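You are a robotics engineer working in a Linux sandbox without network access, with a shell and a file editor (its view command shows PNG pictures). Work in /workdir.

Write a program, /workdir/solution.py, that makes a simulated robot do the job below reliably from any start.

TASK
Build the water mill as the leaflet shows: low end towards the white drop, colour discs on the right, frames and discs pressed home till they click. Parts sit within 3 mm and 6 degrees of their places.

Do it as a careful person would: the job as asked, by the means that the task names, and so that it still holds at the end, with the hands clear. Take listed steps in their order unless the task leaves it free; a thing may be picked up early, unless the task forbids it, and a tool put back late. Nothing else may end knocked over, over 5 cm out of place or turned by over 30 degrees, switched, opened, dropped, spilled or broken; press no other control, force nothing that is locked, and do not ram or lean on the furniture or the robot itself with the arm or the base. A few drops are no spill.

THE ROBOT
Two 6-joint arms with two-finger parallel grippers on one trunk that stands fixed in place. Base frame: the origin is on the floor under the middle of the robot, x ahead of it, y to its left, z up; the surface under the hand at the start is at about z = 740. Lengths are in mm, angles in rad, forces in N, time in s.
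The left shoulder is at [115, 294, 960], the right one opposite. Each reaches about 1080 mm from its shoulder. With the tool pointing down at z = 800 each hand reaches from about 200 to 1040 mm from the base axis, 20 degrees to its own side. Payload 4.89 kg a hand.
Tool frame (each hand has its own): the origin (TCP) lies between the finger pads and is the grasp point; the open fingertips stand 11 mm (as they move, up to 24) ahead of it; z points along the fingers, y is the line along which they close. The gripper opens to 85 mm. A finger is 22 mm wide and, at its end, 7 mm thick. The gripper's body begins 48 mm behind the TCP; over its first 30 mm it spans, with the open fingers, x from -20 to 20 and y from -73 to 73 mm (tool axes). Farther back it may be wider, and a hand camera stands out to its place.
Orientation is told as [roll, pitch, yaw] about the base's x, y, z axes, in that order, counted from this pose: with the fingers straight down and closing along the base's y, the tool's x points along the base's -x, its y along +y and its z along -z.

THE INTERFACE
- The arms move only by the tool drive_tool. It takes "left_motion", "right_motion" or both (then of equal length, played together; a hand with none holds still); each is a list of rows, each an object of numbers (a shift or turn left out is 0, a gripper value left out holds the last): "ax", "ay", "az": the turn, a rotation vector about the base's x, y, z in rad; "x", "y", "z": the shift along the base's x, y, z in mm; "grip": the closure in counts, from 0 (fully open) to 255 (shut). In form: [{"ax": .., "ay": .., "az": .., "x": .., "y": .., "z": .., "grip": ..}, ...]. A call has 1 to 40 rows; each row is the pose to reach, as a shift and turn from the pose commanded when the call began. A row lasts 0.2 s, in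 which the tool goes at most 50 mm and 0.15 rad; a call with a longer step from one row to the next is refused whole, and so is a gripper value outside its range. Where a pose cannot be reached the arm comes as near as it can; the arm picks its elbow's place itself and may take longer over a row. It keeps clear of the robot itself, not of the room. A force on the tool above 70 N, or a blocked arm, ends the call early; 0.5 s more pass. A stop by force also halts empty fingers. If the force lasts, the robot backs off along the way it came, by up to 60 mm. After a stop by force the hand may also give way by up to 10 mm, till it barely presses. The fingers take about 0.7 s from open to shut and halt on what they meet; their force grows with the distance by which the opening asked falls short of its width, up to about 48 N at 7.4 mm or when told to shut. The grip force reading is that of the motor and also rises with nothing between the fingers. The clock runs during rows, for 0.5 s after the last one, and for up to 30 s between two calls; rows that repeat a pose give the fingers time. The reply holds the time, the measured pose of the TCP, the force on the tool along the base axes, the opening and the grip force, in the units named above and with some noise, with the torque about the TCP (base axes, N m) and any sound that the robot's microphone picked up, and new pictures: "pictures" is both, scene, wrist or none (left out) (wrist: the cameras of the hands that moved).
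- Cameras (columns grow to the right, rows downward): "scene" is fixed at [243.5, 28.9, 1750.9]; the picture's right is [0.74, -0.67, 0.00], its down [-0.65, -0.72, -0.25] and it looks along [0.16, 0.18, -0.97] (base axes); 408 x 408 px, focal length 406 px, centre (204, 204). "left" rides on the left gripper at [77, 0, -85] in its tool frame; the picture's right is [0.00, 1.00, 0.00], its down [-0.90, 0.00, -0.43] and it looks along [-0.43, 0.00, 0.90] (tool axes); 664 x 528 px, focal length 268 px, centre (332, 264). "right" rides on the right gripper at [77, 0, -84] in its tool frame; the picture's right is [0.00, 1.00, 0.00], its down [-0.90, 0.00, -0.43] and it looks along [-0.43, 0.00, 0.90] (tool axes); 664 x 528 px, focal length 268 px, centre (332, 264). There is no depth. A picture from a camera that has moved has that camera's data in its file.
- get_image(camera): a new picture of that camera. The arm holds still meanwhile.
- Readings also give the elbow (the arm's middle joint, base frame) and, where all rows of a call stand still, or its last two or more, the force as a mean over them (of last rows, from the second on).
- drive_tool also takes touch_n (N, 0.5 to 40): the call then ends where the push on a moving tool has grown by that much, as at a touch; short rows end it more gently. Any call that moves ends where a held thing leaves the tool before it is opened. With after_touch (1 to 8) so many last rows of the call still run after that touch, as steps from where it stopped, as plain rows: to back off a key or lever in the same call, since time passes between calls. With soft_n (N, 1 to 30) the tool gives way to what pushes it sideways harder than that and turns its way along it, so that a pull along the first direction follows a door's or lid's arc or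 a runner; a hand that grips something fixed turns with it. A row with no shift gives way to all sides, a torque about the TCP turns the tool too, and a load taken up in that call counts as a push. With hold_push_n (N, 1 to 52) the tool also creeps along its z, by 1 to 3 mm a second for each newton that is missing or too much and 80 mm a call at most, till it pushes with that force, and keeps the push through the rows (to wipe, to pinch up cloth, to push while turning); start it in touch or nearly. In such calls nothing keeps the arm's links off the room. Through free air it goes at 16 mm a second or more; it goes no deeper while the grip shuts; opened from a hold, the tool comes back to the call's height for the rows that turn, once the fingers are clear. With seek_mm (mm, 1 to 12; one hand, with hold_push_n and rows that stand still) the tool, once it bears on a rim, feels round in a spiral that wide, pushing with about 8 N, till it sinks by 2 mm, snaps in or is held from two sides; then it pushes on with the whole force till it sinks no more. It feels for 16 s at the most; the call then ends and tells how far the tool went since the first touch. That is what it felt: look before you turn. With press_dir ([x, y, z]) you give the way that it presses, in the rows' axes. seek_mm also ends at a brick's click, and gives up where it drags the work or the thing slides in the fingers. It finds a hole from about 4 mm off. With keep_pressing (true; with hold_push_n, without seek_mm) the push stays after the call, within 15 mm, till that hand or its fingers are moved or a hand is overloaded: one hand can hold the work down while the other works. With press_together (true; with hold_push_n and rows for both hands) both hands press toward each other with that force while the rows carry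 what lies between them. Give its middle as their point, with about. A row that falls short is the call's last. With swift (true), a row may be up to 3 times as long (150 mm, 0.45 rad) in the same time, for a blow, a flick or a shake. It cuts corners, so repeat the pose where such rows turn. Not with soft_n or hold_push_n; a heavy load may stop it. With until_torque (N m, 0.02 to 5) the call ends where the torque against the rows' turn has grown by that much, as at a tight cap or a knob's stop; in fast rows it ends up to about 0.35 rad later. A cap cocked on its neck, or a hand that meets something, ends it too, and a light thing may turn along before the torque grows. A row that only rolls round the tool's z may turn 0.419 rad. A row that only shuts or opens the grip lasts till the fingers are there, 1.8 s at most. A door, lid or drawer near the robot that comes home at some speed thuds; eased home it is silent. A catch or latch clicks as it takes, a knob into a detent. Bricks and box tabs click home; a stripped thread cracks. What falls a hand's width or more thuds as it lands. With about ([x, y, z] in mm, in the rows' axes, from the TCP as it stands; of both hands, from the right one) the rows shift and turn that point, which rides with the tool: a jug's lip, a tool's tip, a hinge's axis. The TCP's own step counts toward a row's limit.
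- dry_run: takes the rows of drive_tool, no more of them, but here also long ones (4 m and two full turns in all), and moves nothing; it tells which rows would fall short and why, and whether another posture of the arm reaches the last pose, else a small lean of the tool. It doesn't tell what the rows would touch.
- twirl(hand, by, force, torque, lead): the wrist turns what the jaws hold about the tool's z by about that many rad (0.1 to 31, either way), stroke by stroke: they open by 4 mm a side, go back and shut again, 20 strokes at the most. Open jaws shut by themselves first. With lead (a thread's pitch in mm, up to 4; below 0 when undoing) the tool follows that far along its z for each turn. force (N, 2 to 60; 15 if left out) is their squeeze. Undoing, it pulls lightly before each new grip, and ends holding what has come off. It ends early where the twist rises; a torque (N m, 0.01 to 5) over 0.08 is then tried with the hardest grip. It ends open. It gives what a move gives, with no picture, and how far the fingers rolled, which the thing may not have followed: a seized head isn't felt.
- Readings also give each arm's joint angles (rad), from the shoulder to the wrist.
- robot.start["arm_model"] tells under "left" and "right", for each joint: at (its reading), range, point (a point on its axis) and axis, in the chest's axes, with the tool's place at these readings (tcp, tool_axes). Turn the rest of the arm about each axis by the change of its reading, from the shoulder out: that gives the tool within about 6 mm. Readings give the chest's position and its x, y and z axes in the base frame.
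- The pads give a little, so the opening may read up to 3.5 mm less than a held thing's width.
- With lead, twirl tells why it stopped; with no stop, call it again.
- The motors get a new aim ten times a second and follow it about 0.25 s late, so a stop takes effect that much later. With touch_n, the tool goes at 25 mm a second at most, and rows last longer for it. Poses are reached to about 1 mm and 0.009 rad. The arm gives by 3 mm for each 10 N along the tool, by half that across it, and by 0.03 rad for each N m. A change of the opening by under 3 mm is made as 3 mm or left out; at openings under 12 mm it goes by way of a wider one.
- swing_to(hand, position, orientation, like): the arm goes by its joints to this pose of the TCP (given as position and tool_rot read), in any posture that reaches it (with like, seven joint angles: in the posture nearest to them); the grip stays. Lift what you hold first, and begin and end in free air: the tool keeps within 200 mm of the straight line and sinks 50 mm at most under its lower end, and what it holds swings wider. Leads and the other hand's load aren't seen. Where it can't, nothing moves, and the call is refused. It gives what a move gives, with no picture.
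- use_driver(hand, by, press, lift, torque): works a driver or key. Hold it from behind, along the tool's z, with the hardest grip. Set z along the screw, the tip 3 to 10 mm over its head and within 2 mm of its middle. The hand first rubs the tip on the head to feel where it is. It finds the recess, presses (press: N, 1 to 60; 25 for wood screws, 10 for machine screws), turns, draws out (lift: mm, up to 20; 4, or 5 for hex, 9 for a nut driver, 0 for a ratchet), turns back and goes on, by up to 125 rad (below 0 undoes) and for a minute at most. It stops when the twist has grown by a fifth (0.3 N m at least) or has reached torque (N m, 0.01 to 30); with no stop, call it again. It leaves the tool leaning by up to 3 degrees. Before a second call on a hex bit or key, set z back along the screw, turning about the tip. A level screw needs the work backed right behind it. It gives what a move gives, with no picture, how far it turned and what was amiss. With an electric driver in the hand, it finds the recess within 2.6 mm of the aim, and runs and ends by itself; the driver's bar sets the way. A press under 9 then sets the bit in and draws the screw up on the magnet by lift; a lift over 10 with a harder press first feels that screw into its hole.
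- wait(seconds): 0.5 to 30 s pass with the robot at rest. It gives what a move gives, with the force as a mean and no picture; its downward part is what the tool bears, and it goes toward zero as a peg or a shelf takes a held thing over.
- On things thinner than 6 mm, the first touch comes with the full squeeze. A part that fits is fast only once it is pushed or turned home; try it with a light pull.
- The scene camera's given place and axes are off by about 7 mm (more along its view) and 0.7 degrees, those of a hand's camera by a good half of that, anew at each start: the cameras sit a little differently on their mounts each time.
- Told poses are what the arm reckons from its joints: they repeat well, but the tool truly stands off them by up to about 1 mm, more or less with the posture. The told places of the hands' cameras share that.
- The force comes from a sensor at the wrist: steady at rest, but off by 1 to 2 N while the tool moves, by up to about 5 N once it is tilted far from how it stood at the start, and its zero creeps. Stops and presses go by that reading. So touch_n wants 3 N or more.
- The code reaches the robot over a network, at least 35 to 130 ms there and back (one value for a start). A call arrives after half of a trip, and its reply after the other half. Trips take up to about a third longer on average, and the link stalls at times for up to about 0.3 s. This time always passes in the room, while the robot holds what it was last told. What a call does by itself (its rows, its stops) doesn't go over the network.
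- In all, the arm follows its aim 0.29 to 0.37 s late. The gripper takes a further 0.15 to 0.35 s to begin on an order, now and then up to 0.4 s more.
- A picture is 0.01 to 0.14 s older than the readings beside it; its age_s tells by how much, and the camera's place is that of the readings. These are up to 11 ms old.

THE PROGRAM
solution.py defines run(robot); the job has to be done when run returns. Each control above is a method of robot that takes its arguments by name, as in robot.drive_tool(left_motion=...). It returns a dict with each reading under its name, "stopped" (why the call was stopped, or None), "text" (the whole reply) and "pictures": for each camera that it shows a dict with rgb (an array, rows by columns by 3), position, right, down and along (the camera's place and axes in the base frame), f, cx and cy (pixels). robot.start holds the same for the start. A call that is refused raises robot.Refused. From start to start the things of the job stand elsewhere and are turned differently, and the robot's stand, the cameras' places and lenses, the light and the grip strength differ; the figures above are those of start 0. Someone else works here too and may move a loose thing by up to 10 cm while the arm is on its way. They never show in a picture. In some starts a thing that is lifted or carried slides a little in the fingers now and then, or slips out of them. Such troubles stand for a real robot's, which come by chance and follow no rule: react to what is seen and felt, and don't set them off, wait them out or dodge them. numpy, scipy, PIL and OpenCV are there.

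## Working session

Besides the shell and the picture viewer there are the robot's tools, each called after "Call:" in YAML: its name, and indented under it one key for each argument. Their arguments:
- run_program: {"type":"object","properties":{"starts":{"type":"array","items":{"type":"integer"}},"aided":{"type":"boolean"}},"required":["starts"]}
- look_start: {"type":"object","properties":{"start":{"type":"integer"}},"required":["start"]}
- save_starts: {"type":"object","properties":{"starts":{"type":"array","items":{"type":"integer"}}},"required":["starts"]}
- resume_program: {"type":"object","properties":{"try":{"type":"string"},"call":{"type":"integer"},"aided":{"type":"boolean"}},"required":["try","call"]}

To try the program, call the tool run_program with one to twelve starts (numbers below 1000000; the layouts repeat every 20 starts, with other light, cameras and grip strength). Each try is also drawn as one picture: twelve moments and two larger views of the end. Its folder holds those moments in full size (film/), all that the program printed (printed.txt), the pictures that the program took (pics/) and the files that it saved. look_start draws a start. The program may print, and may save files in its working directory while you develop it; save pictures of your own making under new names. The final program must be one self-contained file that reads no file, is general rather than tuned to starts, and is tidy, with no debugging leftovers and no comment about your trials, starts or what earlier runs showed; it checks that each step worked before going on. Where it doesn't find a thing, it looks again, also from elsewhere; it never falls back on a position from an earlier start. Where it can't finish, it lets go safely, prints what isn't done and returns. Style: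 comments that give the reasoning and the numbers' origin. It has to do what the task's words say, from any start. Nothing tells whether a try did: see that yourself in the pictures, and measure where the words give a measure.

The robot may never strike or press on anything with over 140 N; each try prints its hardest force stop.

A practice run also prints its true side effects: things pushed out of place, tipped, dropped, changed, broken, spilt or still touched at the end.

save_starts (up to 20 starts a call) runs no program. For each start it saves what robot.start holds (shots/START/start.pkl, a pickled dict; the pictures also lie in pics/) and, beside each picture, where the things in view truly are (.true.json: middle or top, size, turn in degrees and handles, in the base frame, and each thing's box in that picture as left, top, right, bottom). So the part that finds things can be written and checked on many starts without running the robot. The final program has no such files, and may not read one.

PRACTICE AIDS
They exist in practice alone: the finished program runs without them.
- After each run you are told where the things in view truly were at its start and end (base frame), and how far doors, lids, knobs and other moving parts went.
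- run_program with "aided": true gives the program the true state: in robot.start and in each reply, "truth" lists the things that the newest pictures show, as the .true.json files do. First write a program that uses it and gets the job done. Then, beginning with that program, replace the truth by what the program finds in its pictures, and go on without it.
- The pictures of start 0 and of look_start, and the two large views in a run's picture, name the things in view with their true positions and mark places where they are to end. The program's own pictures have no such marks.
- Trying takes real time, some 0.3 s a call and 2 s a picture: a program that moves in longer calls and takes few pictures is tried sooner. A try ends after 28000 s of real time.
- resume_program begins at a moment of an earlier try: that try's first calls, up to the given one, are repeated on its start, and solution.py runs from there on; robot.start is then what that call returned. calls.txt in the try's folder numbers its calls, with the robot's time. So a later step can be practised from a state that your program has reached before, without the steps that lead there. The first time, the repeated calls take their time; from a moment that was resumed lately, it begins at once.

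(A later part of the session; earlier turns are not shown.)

Call:
run_program:
  starts: [1,2,3,4,5,6]

```text
start 1: the program ran to its end; ended at 382 s after 225 calls; force stops 0; side effects: none; picture: runs/021_start1/film.png
truly, at the start (base frame, mm): mill basin middle [552.0, 149.0, 753.0], turned 95.0 degrees; paddle wheel middle [693.0, -123.0, 787.0], turned 97.0 degrees; paddle wheel middle [593.0, -128.0, 787.0], turned 97.0 degrees; yellow bridge middle [672.0, 363.0, 773.0], turned 3.0 degrees; orange hopper middle [492.0, -61.0, 784.0], turned -87.0 degrees; hopper strainer middle [502.0, -191.0, 763.0], turned -84.0 degrees; side frame middle [666.0, 519.0, 836.0], turned -87.0 degrees; colour disc middle [526.0, 475.0, 753.0], turned -62.0 degrees; side frame middle [669.0, 462.0, 836.0], turned -87.0 degrees; colour disc middle [532.0, 375.0, 753.0], turned -37.0 degrees; wheel tray middle [601.0, -120.0, 753.0], turned -87.0 degrees; frame tray middle [624.0, 425.0, 752.0], turned -87.0 degrees
truly, at the end (base frame, mm): mill basin middle [555.0, 147.0, 753.0], turned 95.0 degrees; paddle wheel middle [524.0, 152.0, 891.0], turned 4.0 degrees; paddle wheel middle [593.0, 157.0, 816.0], turned -175.0 degrees; yellow bridge middle [522.0, 143.0, 936.0], turned 94.0 degrees; orange hopper middle [547.0, 145.0, 982.0], turned 94.0 degrees; hopper strainer middle [547.0, 145.0, 1020.0], turned 94.0 degrees; side frame middle [539.0, 198.0, 835.0], turned 95.0 degrees; colour disc middle [519.0, 216.0, 891.0], turned 4.0 degrees; side frame middle [547.0, 94.0, 835.0], turned 95.0 degrees; colour disc middle [588.0, 221.0, 816.0], turned 5.0 degrees; mini oven door middle [677.0, -561.0, 1053.0], turned to -0.0 degrees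 (shut 0.0, open 88.0); wheel tray middle [601.0, -120.0, 753.0], turned -87.0 degrees
truly, parts that move: mini oven door turns from 0 (shut) to 88 (open) degrees: -0 at the start, -0 to -0 on the way, -0 at the end
.2, 828.6] F[0.1, -0.2, 0.3] M[0.03, 0.01, -0.01] o33.7  
#209 look left
   fit strainer sup 0.90 n 320 dx [-1.6   1.15  0.04] [ 0.01 -0.05 -0.29] -> [ 502.8 -190.1  745. ] [ 0.01 -0.05  6.63]
#210 t355.5 l 2r  p[503.5, -190.8, 818.6] F[-0.2, -0.2, 0.3] M[0.04, -0.03, 0.01] o33.7  
#211 t357.8 l 8r {'touch_n': 8} p[503.2, -190.7, 783.9] F[0.0, 0.1, 0.2] M[-0.01, 0.0, 0.0] o33.7  
#212 t359.5 l 2r g255  p[503.2, -190.7, 784.0] F[-0.1, -0.1, 0.2] M[-0.01, -0.01, 0.01] o13.9  
#213 t361.2 l 5r  p[502.9, -190.4, 808.8] F[-0.3, -0.4, -0.3] M[0.06, -0.04, -0.02] o13.9  
#215 t366.2 l 20r  p[523.7, -29.3, 1077.4] F[-0.3, -0.3, 0.0] M[0.07, -0.06, -0.01] o13.9  
#216 t369.5 l 13r  p[546.3, 145.1, 1076.7] F[-0.4, -0.9, -0.4] M[0.14, -0.06, 0.0] o13.9  
#217 look left
   fit strainer sup 0.88 n 244 dx [ 0.24 -0.25 -0.15] [-0.38 -0.67 -0.23] -> [ 546.6  144.6 1037.9] [   0.28   -0.44 -174.77]
   fit basin sup 0.86 n 481 dx [ 0.98 -0.04 -0.52] [-0.01  0.38 -0.17] -> [554.6 146.  739.5] [  -0.01    0.38 -175.29]
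#218 t371.4 l 2r  p[544.8, 145.4, 1061.1] F[-0.2, -0.2, 0.0] M[0.01, -0.05, 0.0] o13.9  
#219 look left
   fit strainer sup 0.89 n 245 dx [-0.68 -0.31  0.18] [-0.11  0.62 -0.1 ] -> [ 545.4  145.3 1022.1] [   0.11    1.11 -175.19]
   fit basin sup 0.86 n 502 dx [ 0.25 -0.03 -0.67] [-0.01  0.21  0.09] -> [554.3 146.  739.3] [  -0.01    0.21 -175.21]
#220 t373.4 l 2r  p[545.9, 145.7, 1058.4] F[-0.2, -0.2, -0.1] M[0.02, -0.03, -0.01] o13.9  
#221 t377.6 l 18r {'touch_n': 5} p[546.3, 145.5, 1041.1] F[0.2, -0.5, 1.0] M[0.02, 0.06, 0.01] o13.9 stopped in row 18 (left hand): the force on the tool changed by as much as was asked; the commanded pose now l 
#222 look left
   fit strainer sup 0.88 n 179 dx [-0.09 -0.11  0.58] [-0.17 -0.3  -0.1 ] -> [ 545.9  145.4 1001.5] [   0.16   -0.23 -175.09]
   fit basin sup 0.84 n 571 dx [ 0.03 -0.25 -0.06] [-0.15  0.22 -0.18] -> [554.3 146.3 739.9] [  -0.15    0.22 -175.38]
   left [ 0.4 -0.5 -0.7] [ 0.31 -0.45  0.3 ]
#223 t380.1 l 2r g177  p[546.3, 145.5, 1041.2] F[0.1, -0.1, 0.6] M[0.01, 0.03, 0.01] o25.7  
#224 t381.8 l 5r  p[546.6, 145.2, 1086.4] F[-0.2, 0.0, -0.3] M[-0.01, -0.03, -0.01] o25.7  
#225 look left
   fit strainer sup 0.91 n 252 dx [ 0.35 -0.4   0.01] [ 0.62 -0.39  0.15] -> [ 546.   145.3 1002.2] [   0.47   -0.17 -175.23]
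   fit basin sup 0.86 n 533 dx [ 0.08  0.26 -0.67] [-0.01  0.21  0.08] -> [554.2 146.  739.3] [  -0.01    0.21 -175.3 ]
   check [ 0.3 -0.   0.6] [ 0.48 -0.38  0.07]
== checkpoint s8 after call 225

start 2: the program ran to its end; ended at 383 s after 225 calls; force stops 0; side effects: none; picture: runs/021_start2/film.png
truly, at the start (base frame, mm): mill basin middle [621.0, 365.0, 753.0], turned -92.0 degrees; paddle wheel middle [710.0, 70.0, 787.0], turned 94.0 degrees; paddle wheel middle [610.0, 69.0, 787.0], turned 94.0 degrees; yellow bridge middle [655.0, 560.0, 773.0], turned -3.0 degrees; orange hopper middle [512.0, 141.0, 784.0], turned -89.0 degrees; hopper strainer middle [515.0, 11.0, 763.0], turned -86.0 degrees; side frame middle [665.0, 716.0, 836.0], turned -93.0 degrees; colour disc middle [521.0, 685.0, 753.0], turned -68.0 degrees; side frame middle [662.0, 659.0, 836.0], turned -93.0 degrees; colour disc middle [516.0, 585.0, 753.0], turned -43.0 degrees; frame tray middle [613.0, 626.0, 752.0], turned -93.0 degrees; wheel tray middle [618.0, 77.0, 753.0], turned -89.0 degrees; mini oven door middle [677.0, -361.0, 1053.0], turned to -0.0 degrees (shut 0.0, open 88.0)
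truly, at the end (base frame, mm): mill basin middle [623.0, 366.0, 753.0], turned -92.0 degrees; paddle wheel middle [652.0, 357.0, 891.0], turned -2.0 degrees; paddle wheel middle [582.0, 359.0, 816.0], turned -1.0 degrees; yellow bridge middle [655.0, 365.0, 936.0], turned -92.0 degrees; orange hopper middle [630.0, 366.0, 982.0], turned -91.0 degrees; hopper strainer middle [631.0, 366.0, 1020.0], turned -91.0 degrees; side frame middle [633.0, 314.0, 835.0], turned -92.0 degrees; colour disc middle [650.0, 292.0, 891.0], turned 178.0 degrees; side frame middle [636.0, 418.0, 835.0], turned -92.0 degrees; colour disc middle [581.0, 294.0, 816.0], turned 179.0 degrees; mini oven door middle [677.0, -361.0, 1053.0], turned to -0.0 degrees (shut 0.0, open 88.0); water mill leaflet middle [981.0, 303.0, 873.0], turned -90.0 degrees; frame tray middle [613.0, 626.0, 752.0], turned -93.0 degrees; wheel tray middle [618.0, 77.0, 753.0], turned -89.0 degrees
truly, parts that move: mini oven door turns from 0 (shut) to 88 (open) degrees: -0 at the start, -0 to -0 on the way, -0 at the end
7 after call 206
===== strainer
#208 t357.1 l 18r g153  p[519.0, 10.6, 828.2] F[0.4, -0.6, 0.2] M[0.08, 0.07, 0.01] o33.7  
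#209 look left
   fit strainer sup 0.89 n 316 dx [-3.82  1.95  0.18] [ 0.03 -0.07  0.21] -> [516.   11.3 745.2] [ 0.03 -0.07  3.96]
#210 t358.6 l 2r  p[516.0, 10.9, 818.9] F[-0.3, -0.7, 1.0] M[0.12, -0.03, 0.0] o33.7  
#211 t361.0 l 8r {'touch_n': 8} p[515.6, 11.1, 784.0] F[-0.5, -1.2, -0.5] M[0.17, -0.06, 0.0] o33.7  
#212 t362.5 l 2r g255  p[515.6, 11.1, 784.0] F[-0.2, -0.9, -0.4] M[0.16, -0.03, 0.0] o13.9  
#213 t364.3 l 5r  p[516.1, 11.5, 809.0] F[-0.3, -0.8, -0.5] M[0.11, -0.02, -0.02] o13.9  
#215 t369.2 l 20r  p[629.9, 366.7, 1077.4] F[-0.6, -0.5, -0.9] M[0.08, -0.08, -0.02] o13.9  
#216 t370.2 l 1r  p[629.8, 366.4, 1077.3] F[-0.6, -0.8, -1.3] M[0.11, -0.08, -0.02] o13.9  
#217 look left
   fit strainer sup 0.98 n 277 dx [ 0.68 -0.32 -0.37] [-0.   -1.08 -0.16] -> [ 630.2  366.3 1038.9] [ 0.08 -1.04 -0.98]
   fit basin sup 0.82 n 492 dx [ 1.55  1.21 -0.45] [ 0.18  0.02 -0.01] -> [624.1 366.8 739.6] [ 0.18  0.02 -1.08]
#218 t372.1 l 2r  p[631.6, 366.3, 1061.2] F[-0.6, -0.6, 0.5] M[0.07, -0.1, 0.0] o13.9  
#219 look left
   fit strainer sup 0.96 n 272 dx [-0.33 -0.07 -0.03] [-0.08  0.47 -0.03] -> [ 631.3  366.3 1022.8] [ 0.23  0.52 -0.95]
   fit basin sup 0.83 n 483 dx [-0.18  0.06 -0.37] [0.25 0.18 0.02] -> [623.9 366.9 739.6] [ 0.25  0.18 -1.05]
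#220 t374.2 l 2r  p[631.8, 365.6, 1058.3] F[-0.2, -0.1, 0.2] M[0.02, -0.01, -0.01] o13.9  
#221 t378.5 l 18r {'touch_n': 5} p[632.1, 365.6, 1041.4] F[-0.8, -0.6, 0.8] M[0.08, -0.14, 0.0] o13.9 stopped in row 18 (left hand): the force on the tool changed by as much as was asked; the commanded pose now l 
#222 look left
   fit strainer sup 0.82 n 177 dx [-0.65 -0.1   0.8 ] [-0.22  0.67 -0.21] -> [ 632.3  365.7 1002.2] [ 0.57  0.67 -0.74]
   fit basin sup 0.85 n 581 dx [-0.01 -0.54  0.26] [ 0.13  0.04 -0.09] -> [623.9 366.4 740.3] [ 0.13  0.04 -1.14]
   left [ 1.2  0.1 -0.4] [0.44 0.63 0.4 ]
#223 t380.9 l 2r g177  p[632.1, 365.6, 1041.4] F[-1.0, -0.8, 0.4] M[0.12, -0.13, 0.0] o25.7  
#224 t382.6 l 5r  p[631.8, 365.7, 1086.4] F[-0.1, -0.4, -0.1] M[0.04, 0.0, -0.02] o25.7  
#225 look left
   fit strainer sup 0.96 n 258 dx [ 0.68  0.02 -0.39] [ 0.26 -0.03  0.38] -> [ 631.7  365.7 1002.2] [ 0.38  0.01 -0.76]
   fit basin sup 0.83 n 526 dx [-0.2   0.26 -0.13] [0.1  0.05 0.01] -> [623.7 366.6 739.9] [ 0.1   0.05 -1.13]
   check [ 0.8 -0.4 -0. ] [ 0.28 -0.04  0.37]
== checkpoint s8 after call 225

start 3: the program ran to its end; ended at 358 s after 222 calls; force stops 0; side effects: none; picture: runs/021_start3/film.png
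truly, at the start (base frame, mm): mill basin middle [576.0, 363.0, 753.0], turned -92.0 degrees; paddle wheel middle [749.0, 95.0, 787.0], turned 95.0 degrees; paddle wheel middle [650.0, 92.0, 787.0], turned 95.0 degrees; yellow bridge middle [636.0, 564.0, 773.0], turned -1.0 degrees; orange hopper middle [551.0, 163.0, 784.0], turned -88.0 degrees; hopper strainer middle [556.0, 33.0, 763.0], turned -85.0 degrees; side frame middle [641.0, 720.0, 836.0], turned -91.0 degrees; colour disc middle [498.0, 686.0, 753.0], turned -66.0 degrees; side frame middle [640.0, 663.0, 836.0], turned -91.0 degrees; colour disc middle [496.0, 586.0, 753.0], turned -41.0 degrees; wheel tray middle [657.0, 101.0, 753.0], turned -88.0 degrees; mini oven door middle [677.0, -361.0, 1053.0], turned to -0.0 degrees (shut 0.0, open 88.0); frame tray middle [592.0, 629.0, 752.0], turned -91.0 degrees
truly, at the end (base frame, mm): mill basin middle [576.0, 363.0, 753.0], turned -93.0 degrees; paddle wheel middle [606.0, 353.0, 891.0], turned 177.0 degrees; paddle wheel middle [536.0, 357.0, 816.0], turned -2.0 degrees; yellow bridge middle [609.0, 362.0, 936.0], turned -93.0 degrees; orange hopper middle [584.0, 363.0, 982.0], turned -92.0 degrees; hopper strainer middle [585.0, 363.0, 1020.0], turned -92.0 degrees; side frame middle [586.0, 311.0, 835.0], turned -93.0 degrees; colour disc middle [602.0, 289.0, 891.0], turned 177.0 degrees; side frame middle [591.0, 415.0, 835.0], turned -93.0 degrees; colour disc middle [533.0, 292.0, 816.0], turned 178.0 degrees; mini oven door middle [677.0, -361.0, 1053.0], turned to -0.0 degrees (shut 0.0, open 88.0); wheel tray middle [657.0, 101.0, 753.0], turned -88.0 degrees; frame tray middle [592.0, 629.0, 752.0], turned -91.0 degrees; water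 mill leaflet middle [940.0, 274.0, 873.0], turned -89.0 degrees
truly, parts that move: mini oven door turns from 0 (shut) to 88 (open) degrees: -0 at the start, -0 to -0 on the way, -0 at the end
-> [576.5 362.9 739.5] [-0.21  0.1  -2.11]
   check [ 2.4 -0.2  1.3] [ 0.13 -1.48  0.27]
== checkpoint s7 after call 204
===== strainer
#206 t334.5 l 18r g153  p[558.2, 32.1, 828.8] F[-0.1, -0.5, 0.1] M[0.08, -0.01, 0.01] o33.5  
#207 look left
   fit strainer sup 0.96 n 340 dx [-2.48  0.52  0.01] [ 0.02 -0.05  0.03] -> [556.3  33.  745. ] [ 0.02 -0.06  4.91]
#208 t335.9 l 2r  p[555.8, 32.9, 818.5] F[0.5, -0.4, 0.5] M[0.06, 0.07, 0.01] o33.5  
#209 t337.9 l 7r {'touch_n': 8} p[556.0, 32.8, 783.7] F[-0.1, -0.3, 0.1] M[0.05, 0.0, 0.0] o33.5  
#210 t339.6 l 2r g255  p[556.0, 32.8, 783.7] F[0.2, -0.3, 0.4] M[0.04, 0.04, 0.0] o14.0  
#211 t341.2 l 5r  p[555.5, 32.9, 808.6] F[-0.1, -0.7, -0.6] M[0.11, -0.01, -0.01] o14.0  
#213 t346.0 l 20r  p[583.4, 364.4, 1076.0] F[-0.1, -0.3, -0.6] M[0.05, -0.01, 0.01] o14.0  
#214 look left
   fit strainer sup 0.97 n 264 dx [ 0.36 -0.56  0.06] [-0.24 -0.54 -0.38] -> [ 583.3  364.  1037.3] [ 0.02 -0.08 -1.58]
   fit basin sup 0.80 n 461 dx [ 0.72  0.47 -0.85] [ 0.04  0.15 -0.03] -> [577.2 363.3 739.2] [ 0.04  0.15 -2.14]
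#215 t347.9 l 2r  p[585.0, 363.1, 1060.7] F[0.4, 0.0, 0.1] M[0.0, 0.08, 0.01] o14.0  
#216 look left
   fit strainer sup 0.96 n 262 dx [ 0.11  0.25 -0.34] [-0.08  0.45 -0.02] -> [ 584.5  363.1 1022.3] [ 0.11  0.37 -2.08]
   fit basin sup 0.77 n 447 dx [-0.16  0.07 -0.69] [0.04 0.16 0.03] -> [577.1 363.4 739.3] [ 0.04  0.16 -2.1 ]
#217 t349.9 l 2r  p[584.9, 363.2, 1057.5] F[0.4, -0.5, -0.2] M[0.07, 0.07, 0.01] o14.0  
#218 t354.1 l 18r {'touch_n': 5} p[585.3, 362.5, 1041.0] F[0.3, -0.2, 1.1] M[0.04, 0.0, 0.02] o14.0 stopped in row 18 (left hand): the force on the tool changed by as much as was asked; the commanded pose now l 
#219 look left
   fit strainer sup 0.89 n 179 dx [-0.62  0.07  0.85] [-0.25  0.06  0.05] -> [ 585.4  362.7 1001.7] [ 0.35  0.42 -2.02]
   fit basin sup 0.81 n 534 dx [ 0.27 -0.17 -0.14] [-0.13  0.09 -0.1 ] -> [577.4 363.2 739.9] [-0.13  0.09 -2.21]
   left [ 0.6 -0.8 -0.4] [0.48 0.34 0.19]
#220 t356.3 l 2r g177  p[585.3, 362.5, 1041.0] F[0.0, -0.2, 0.5] M[0.02, 0.01, 0.02] o25.7  
#221 t358.0 l 5r  p[585.4, 362.8, 1085.9] F[-0.2, 0.1, -0.4] M[0.0, -0.01, 0.0] o25.7  
#222 look left
   fit strainer sup 0.97 n 250 dx [ 0.83 -0.62 -0.25] [ 0.49 -0.09  0.13] -> [ 585.6  362.9 1001.9] [ 0.36 -0.   -2.08]
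   fit basin sup 0.78 n 479 dx [ 0.11  0.28 -0.28] [-0.09  0.06  0.05] -> [577.5 363.5 739.7] [-0.09  0.06 -2.16]
   check [ 0.9 -0.7 -0.1] [ 0.45 -0.06  0.09]
== checkpoint s8 after call 222

start 4: the program ran to its end; ended at 32 s after 23 calls; force stops 0; side effects: none; picture: runs/021_start4/film.png
truly, at the start (base frame, mm): mill basin middle [568.0, 155.0, 753.0], turned -90.0 degrees; paddle wheel middle [653.0, -107.0, 787.0], turned 93.0 degrees; paddle wheel middle [553.0, -106.0, 787.0], turned 93.0 degrees; yellow bridge middle [638.0, 340.0, 773.0], turned -1.0 degrees; orange hopper middle [456.0, -32.0, 784.0], turned -90.0 degrees; hopper strainer middle [457.0, -162.0, 763.0], turned -87.0 degrees; side frame middle [642.0, 496.0, 836.0], turned -91.0 degrees; colour disc middle [500.0, 461.0, 753.0], turned -66.0 degrees; side frame middle [641.0, 439.0, 836.0], turned -91.0 degrees; colour disc middle [498.0, 361.0, 753.0], turned -41.0 degrees; frame tray middle [594.0, 405.0, 752.0], turned -91.0 degrees; wheel tray middle [561.0, -98.0, 753.0], turned -90.0 degrees
truly, at the end (base frame, mm): mill basin middle [568.0, 155.0, 753.0], turned -90.0 degrees; paddle wheel middle [653.0, -107.0, 787.0], turned 93.0 degrees; paddle wheel middle [553.0, -106.0, 787.0], turned 93.0 degrees; yellow bridge middle [638.0, 339.0, 773.0], turned 0.0 degrees; orange hopper middle [456.0, -32.0, 784.0], turned -90.0 degrees; hopper strainer middle [457.0, -162.0, 763.0], turned -87.0 degrees; side frame middle [642.0, 496.0, 836.0], turned -91.0 degrees; colour disc middle [499.0, 461.0, 753.0], turned -66.0 degrees; side frame middle [573.0, 392.0, 771.0], turned 46.0 degrees; colour disc middle [498.0, 361.0, 753.0], turned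 -41.0 degrees; frame tray middle [594.0, 405.0, 752.0], turned -91.0 degrees; mini oven door middle [627.0, -561.0, 1053.0], turned to -0.0 degrees (shut 0.0, open 88.0); water mill leaflet middle [921.0, 126.0, 873.0], turned -86.0 degrees
truly, parts that move: mini oven door turns from 0 (shut) to 88 (open) degrees: -0 at the start, -0 to -0 on the way, -0 at the end
 [-0.46  0.96  0.03] [ 0.01  0.   -1.75] -> [495.4 459.1 745. ] [ 0.01  0.   -0.17]
   search tray [(0.88, [557.0, -97.0, 741.0], 0), (0.86, [562.0, -97.0, 740.0], 0), (0.86, [562.0, -97.0, 740.0], 0)]
   search hopper [(0.96, [456.0, -32.0, 748.0], 0), (0.96, [456.0, -32.0, 748.0], -180), (0.96, [456.0, -32.0, 748.0], 0)]
   search wheel [(0.92, [554.0, -97.0, 787.0], 0), (0.79, [554.0, -97.0, 787.0], -180), (0.34, [551.0, -99.0, 787.0], 103)]
   search wheel [(0.92, [554.0, -97.0, 786.0], 0), (0.8, [554.0, -97.0, 786.0], -180)]
   search wheel [(0.85, [654.0, -96.0, 787.0], 1), (0.75, [654.0, -96.0, 787.0], -179), (0.38, [652.0, -96.0, 787.0], -74)]
   search wheel [(0.85, [654.0, -97.0, 786.0], 1), (0.75, [654.0, -97.0, 786.0], -179)]
   search strainer [(1.0, [459.0, -163.0, 745.0], 3), (1.0, [459.0, -163.0, 745.0], 3), (0.83, [459.0, -146.0, 745.0], 3)]
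   fit hopper sup 0.96 n 102 dx [ 0.38 -0.54 -0.09] [0.04 0.01 0.02] -> [456.  -32.7 747.9] [0.04 0.01 0.18]
   fit wheel sup 0.92 n 239 dx [ 0.15 -0.21 -0.47] [ 0.11 -0.   -0.02] -> [554.6 -97.6 786.5] [ 0.11 -0.    0.48]
   fit wheel sup 0.85 n 226 dx [ 0.21 -0.3  -0.43] [ 0.04  0.   -0.01] -> [654.5 -97.  786.6] [0.04 0.   0.84]
   fit strainer sup 1.00 n 69 dx [ 0.46 -1.27  0.06] [-0.02 -0.   -0.  ] -> [ 459.9 -163.9  745.1] [-0.02 -0.    3.24]
== checkpoint surveyed after call 14
===== first frame
#16 t23.2 l 7r g166  p[636.1, 430.0, 968.2] F[0.4, -1.7, -0.8] M[0.25, 0.01, -0.03] o30.4  
#17 look left
   fit frame sup 0.99 n 222 dx [ 3.88 -0.28 -0.8 ] [ 0.   -0.05  0.09] -> [641.3 439.6 748.2] [ 0.   -0.05 -0.05]
#18 t24.5 l 2r  p[639.7, 429.2, 958.1] F[0.5, -1.4, -0.4] M[0.18, 0.04, -0.01] o30.4  
#19 t26.8 l 8r {'touch_n': 8} p[639.6, 429.2, 922.8] F[0.4, -1.8, -0.9] M[0.26, 0.04, -0.01] o30.4  
#20 t28.2 l 2r g255  p[639.5, 429.2, 922.9] F[0.1, -1.8, -0.2] M[0.25, 0.05, -0.01] o26.4  
#21 t29.9 l 5r  p[639.6, 429.2, 947.8] F[1.0, -1.9, -1.7] M[0.27, 0.13, 0.0] o26.4  
#23 t31.5 l 14r  p[628.3, 386.6, 1008.4] F[0.6, -1.4, -1.2] M[0.24, 0.11, 0.0] o0.0 stopped in row 5 (left hand): the held thing left the tool; the commanded pose is now the measured one 
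  File "solution.py", line 961, in travel
    self.follow(hand, path, opening)
    ~~~~~~~~~~~^^^^^^^^^^^^^^^^^^^^^
  File "solution.py", line 901, in follow
    reply = self.drive({hand: part}, grip)
  File "solution.py", line 894, in drive
    raise Trouble(f"the {name} has left the fingers")
<run_path>.Trouble: the frame has left the fingers

start 5: the program ran to its end; ended at 16 s after 14 calls; force stops 0; side effects: none; picture: runs/021_start5/film.png
truly, at the start (base frame, mm): mill basin middle [518.0, 155.0, 753.0], turned -90.0 degrees; paddle wheel middle [653.0, -107.0, 787.0], turned 96.0 degrees; paddle wheel middle [553.0, -112.0, 787.0], turned 96.0 degrees; yellow bridge middle [593.0, 359.0, 773.0], turned 4.0 degrees; orange hopper middle [453.0, -43.0, 784.0], turned -88.0 degrees; hopper strainer middle [460.0, -173.0, 763.0], turned -85.0 degrees; side frame middle [584.0, 515.0, 836.0], turned -86.0 degrees; colour disc middle [445.0, 468.0, 753.0], turned -61.0 degrees; side frame middle [588.0, 458.0, 836.0], turned -86.0 degrees; colour disc middle [452.0, 368.0, 753.0], turned -36.0 degrees; wheel tray middle [560.0, -103.0, 753.0], turned -88.0 degrees; frame tray middle [544.0, 420.0, 752.0], turned -86.0 degrees; water mill leaflet middle [866.0, 101.0, 873.0], turned -90.0 degrees
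truly, at the end (base frame, mm): mill basin middle [518.0, 155.0, 753.0], turned -90.0 degrees; paddle wheel middle [653.0, -107.0, 787.0], turned 96.0 degrees; paddle wheel middle [553.0, -112.0, 787.0], turned 96.0 degrees; yellow bridge middle [593.0, 359.0, 773.0], turned 4.0 degrees; orange hopper middle [453.0, -43.0, 784.0], turned -88.0 degrees; hopper strainer middle [460.0, -173.0, 763.0], turned -85.0 degrees; side frame middle [584.0, 515.0, 836.0], turned -86.0 degrees; colour disc middle [445.0, 468.0, 753.0], turned -61.0 degrees; side frame middle [588.0, 458.0, 836.0], turned -86.0 degrees; colour disc middle [452.0, 368.0, 753.0], turned -36.0 degrees; mini oven door middle [577.0, -561.0, 1053.0], turned to -0.0 degrees (shut 0.0, open 88.0); wheel tray middle [560.0, -103.0, 753.0], turned -88.0 degrees; frame tray middle [544.0, 420.0, 752.0], turned -86.0 degrees; water mill leaflet middle [866.0, 101.0, 873.0], turned -90.0 degrees
truly, parts that move: mini oven door turns from 0 (shut) to 88 (open) degrees: -0 at the start, -0 to -0 on the way, -0 at the end
#2 t5.2 r 18r  p[290.0, -379.8, 1120.2] F[0.6, 0.3, 0.6] M[-0.05, 0.07, 0.02] o85.2  
#4 t7.5 l 7r  p[481.2, 139.6, 982.0] F[-0.3, 0.3, 0.0] M[-0.04, -0.03, 0.0] o85.2  
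#5 look left
   search basin [(0.25, [510.0, 129.0, 761.0], 90)]
#7 t10.2 l 6r  p[414.4, 26.6, 1072.3] F[-0.5, 0.2, -0.4] M[-0.02, -0.08, 0.03] o85.2  
#8 look left
#10 t13.7 l 12r  p[471.6, 91.2, 909.8] F[-0.5, -0.5, 1.2] M[0.02, 0.0, 0.04] o85.2  
#11 look left
#13 t16.3 l 7r  p[509.7, 161.1, 1053.0] F[0.3, 0.1, 0.2] M[-0.03, 0.04, 0.02] o85.2  
#14 look left
   fit basin sup 0.19 n 474 dx [-1.31 -5.09  1.57] [-0.11  0.11 -1.39] -> [515.2 127.8 741.6] [-0.11  0.11 88.12]
   mount [ 2.9  3.3 -1.7] [ 1.33 -1.88 -0.05]
  File "solution.py", line 1565, in run
    try: f(robot)
         ~^^^^^^^
  File "solution.py", line 1570, in run
    if not j.basin: j.survey(); checkpoint(j,'surveyed')
                    ~~~~~~~~^^
  File "solution.py", line 1109, in survey
    raise Trouble("the basin does not show clearly")
<run_path>.Trouble: the basin does not show clearly

start 6: the program ran to its end; ended at 330 s after 206 calls; force stops 0; side effects: none; picture: runs/021_start6/film.png
truly, at the start (base frame, mm): mill basin middle [750.0, 197.0, 753.0], turned -95.0 degrees; paddle wheel middle [895.0, -72.0, 787.0], turned 97.0 degrees; paddle wheel middle [795.0, -79.0, 787.0], turned 97.0 degrees; yellow bridge middle [779.0, 394.0, 773.0], turned 1.0 degrees; orange hopper middle [693.0, -12.0, 784.0], turned -86.0 degrees; hopper strainer middle [704.0, -142.0, 763.0], turned -83.0 degrees; side frame middle [778.0, 550.0, 836.0], turned -89.0 degrees; colour disc middle [637.0, 510.0, 753.0], turned -64.0 degrees; side frame middle [779.0, 493.0, 836.0], turned -89.0 degrees; colour disc middle [639.0, 410.0, 753.0], turned -39.0 degrees; wheel tray middle [803.0, -70.0, 753.0], turned -86.0 degrees; frame tray middle [733.0, 457.0, 752.0],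 turned -89.0 degrees; mini oven door middle [827.0, -511.0, 1053.0], turned to -0.0 degrees (shut 0.0, open 88.0)
truly, at the end (base frame, mm): mill basin middle [752.0, 198.0, 753.0], turned -95.0 degrees; paddle wheel middle [780.0, 188.0, 891.0], turned 175.0 degrees; paddle wheel middle [711.0, 194.0, 816.0], turned 174.0 degrees; yellow bridge middle [784.0, 195.0, 936.0], turned -95.0 degrees; orange hopper middle [759.0, 198.0, 982.0], turned -95.0 degrees; hopper strainer middle [704.0, -142.0, 763.0], turned -83.0 degrees; side frame middle [759.0, 146.0, 835.0], turned -95.0 degrees; colour disc middle [774.0, 123.0, 891.0], turned 175.0 degrees; side frame middle [768.0, 249.0, 835.0], turned -95.0 degrees; colour disc middle [705.0, 130.0, 816.0], turned 174.0 degrees; wheel tray middle [803.0, -70.0, 753.0], turned -86.0 degrees; water mill leaflet middle [1105.0, 259.0, 873.0], turned -93.0 degrees; frame tray middle [733.0, 457.0, 752.0], turned -89.0 degrees
truly, parts that move: mini oven door turns from 0 (shut) to 88 (open) degrees: -0 at the start, -0 to -0 on the way, -0 at the end
[-0.4, 0.7, 0.1] M[-0.09, -0.05, 0.01] o72.1  
#193 t310.5 l 7r {'touch_n': 8} p[693.7, -11.7, 824.7] F[0.0, 0.0, 0.2] M[0.01, 0.0, 0.02] o72.1  
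#194 t312.6 l 2r g255  p[693.7, -11.7, 824.6] F[0.1, 0.4, 0.4] M[-0.04, 0.0, 0.02] o55.9  
#195 t314.2 l 5r  p[693.6, -11.7, 849.4] F[-0.1, 0.6, -0.9] M[-0.07, -0.04, -0.02] o55.9  
#197 t318.0 l 15r  p[758.2, 198.1, 1059.3] F[-0.2, 0.3, -0.1] M[-0.04, -0.04, 0.0] o55.9  
#198 look left
   fit hopper sup 0.98 n 116 dx [ 0.15 -0.44 -0.25] [-0.03 -0.03 -0.15] -> [758.7 198.2 983.1] [ 0.39 -0.11 -4.48]
   fit basin sup 0.81 n 462 dx [-1.3   0.27 -0.53] [0.01 0.22 0.1 ] -> [750.7 199.5 739.5] [ 0.01  0.22 -4.74]
#199 t319.9 l 2r  p[758.5, 199.0, 1044.4] F[-0.3, 0.2, -0.2] M[-0.01, -0.04, 0.0] o55.9  
#200 look left
   fit hopper sup 0.96 n 113 dx [-0.1   0.06 -0.18] [-0.11  0.04  0.03] -> [758.4 198.3 968.4] [-0.33  0.29 -4.51]
   fit basin sup 0.79 n 465 dx [-0.04  0.   -0.69] [-0.02  0.21 -0.02] -> [750.7 199.5 739.3] [-0.02  0.21 -4.76]
#201 t321.7 l 2r  p[758.5, 199.0, 1041.0] F[-0.4, 0.4, -0.3] M[-0.05, -0.06, 0.01] o55.9  
#202 t326.2 l 19r {'touch_n': 5} p[758.7, 199.1, 1022.8] F[0.1, 0.0, 1.0] M[0.01, -0.01, 0.01] o55.9 stopped in row 19 (left hand): the force on the tool changed by as much as was asked; the commanded pose now l 
#203 look left
   fit hopper sup 0.94 n 110 dx [ 0.02 -0.02 -0.01] [ 0.19  0.06 -0.03] -> [758.8 198.3 946.8] [-0.39  0.1  -4.48]
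   fit basin sup 0.83 n 478 dx [ 0.18 -0.12 -0.87] [-0.04  0.21  0.03] -> [750.8 199.4 739.1] [-0.04  0.21 -4.73]
   left [ 0.3 -0.6  1.4] [-0.36 -0.11  0.25]
#204 t328.2 l 2r g51  p[758.7, 199.1, 1022.8] F[-0.1, 0.5, 0.5] M[-0.06, -0.02, 0.0] o68.0  
#205 t329.9 l 5r  p[758.8, 199.1, 1067.8] F[0.0, 0.1, -0.9] M[0.01, -0.02, -0.01] o67.7  
#206 look left
   fit hopper sup 0.92 n 134 dx [ 3.37 -0.76  1.77] [-0.36 -2.88  0.26] -> [761.9 197.9 947.2] [-0.4  -2.67 -4.46]
   fit basin sup 0.80 n 554 dx [-0.09  0.01 -0.74] [-0.02  0.23 -0.05] -> [750.7 199.4 739.3] [-0.02  0.23 -4.77]
   check [ 3.4 -0.7  1.6] [-0.39 -2.9   0.31]
== checkpoint s7 after call 206
===== strainer
  File "solution.py", line 1565, in run
    try: f(robot)
         ~^^^^^^^
  File "solution.py", line 1573, in run
    print('=====',place.name); j.build(place); checkpoint(j,f's{k}')
                               ~~~~~~~^^^^^^^
  File "solution.py", line 1463, in build
    thing = min(self.loose(place.shape), key=lambda t: norm(t.place[:2]))
ValueError: min() iterable argument is empty
```

```bash
cd /workdir && ls && wc -l src/* dev/*
```

```text
all.txt
dev
m.png
m1.png
pics
runs
shots
solution.py
src
start0
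   110 src/10_geometry.py
   223 src/20_shapes.py
   309 src/30_vision.py
   354 src/40_arms.py
   203 src/50_bench.py
   281 src/60_job.py
    81 dev/base.py
    11 dev/build.py
    24 dev/col.py
    16 dev/cstat.py
    12 dev/e1.py
    39 dev/e2.py
    34 dev/e3.py
    38 dev/e4.py
   125 dev/eng.py
    20 dev/fit1.py
    15 dev/fit2.py
    18 dev/fit3.py
    20 dev/fit4.py
     0 dev/fix0.pkl
    83 dev/hooks.py
    57 dev/lib.py
    59 dev/mock.py
     1 dev/mockall.sh
    11 dev/mont.py
    27 dev/ortho.py
    59 dev/shapefit.py
    43 dev/shapes.py
    10 dev/show.py
    16 dev/t1.py
    12 dev/t2.py
     9 dev/t3.py
    14 dev/t4.py
    11 dev/t5.py
    12 dev/t6.py
    12 dev/t7.py
    19 dev/x1.py
    14 dev/x2.py
     6 dev/x3.py
    14 dev/x4.py
    40 dev/x5.py
     7 dev/x6.py
  2469 total
```

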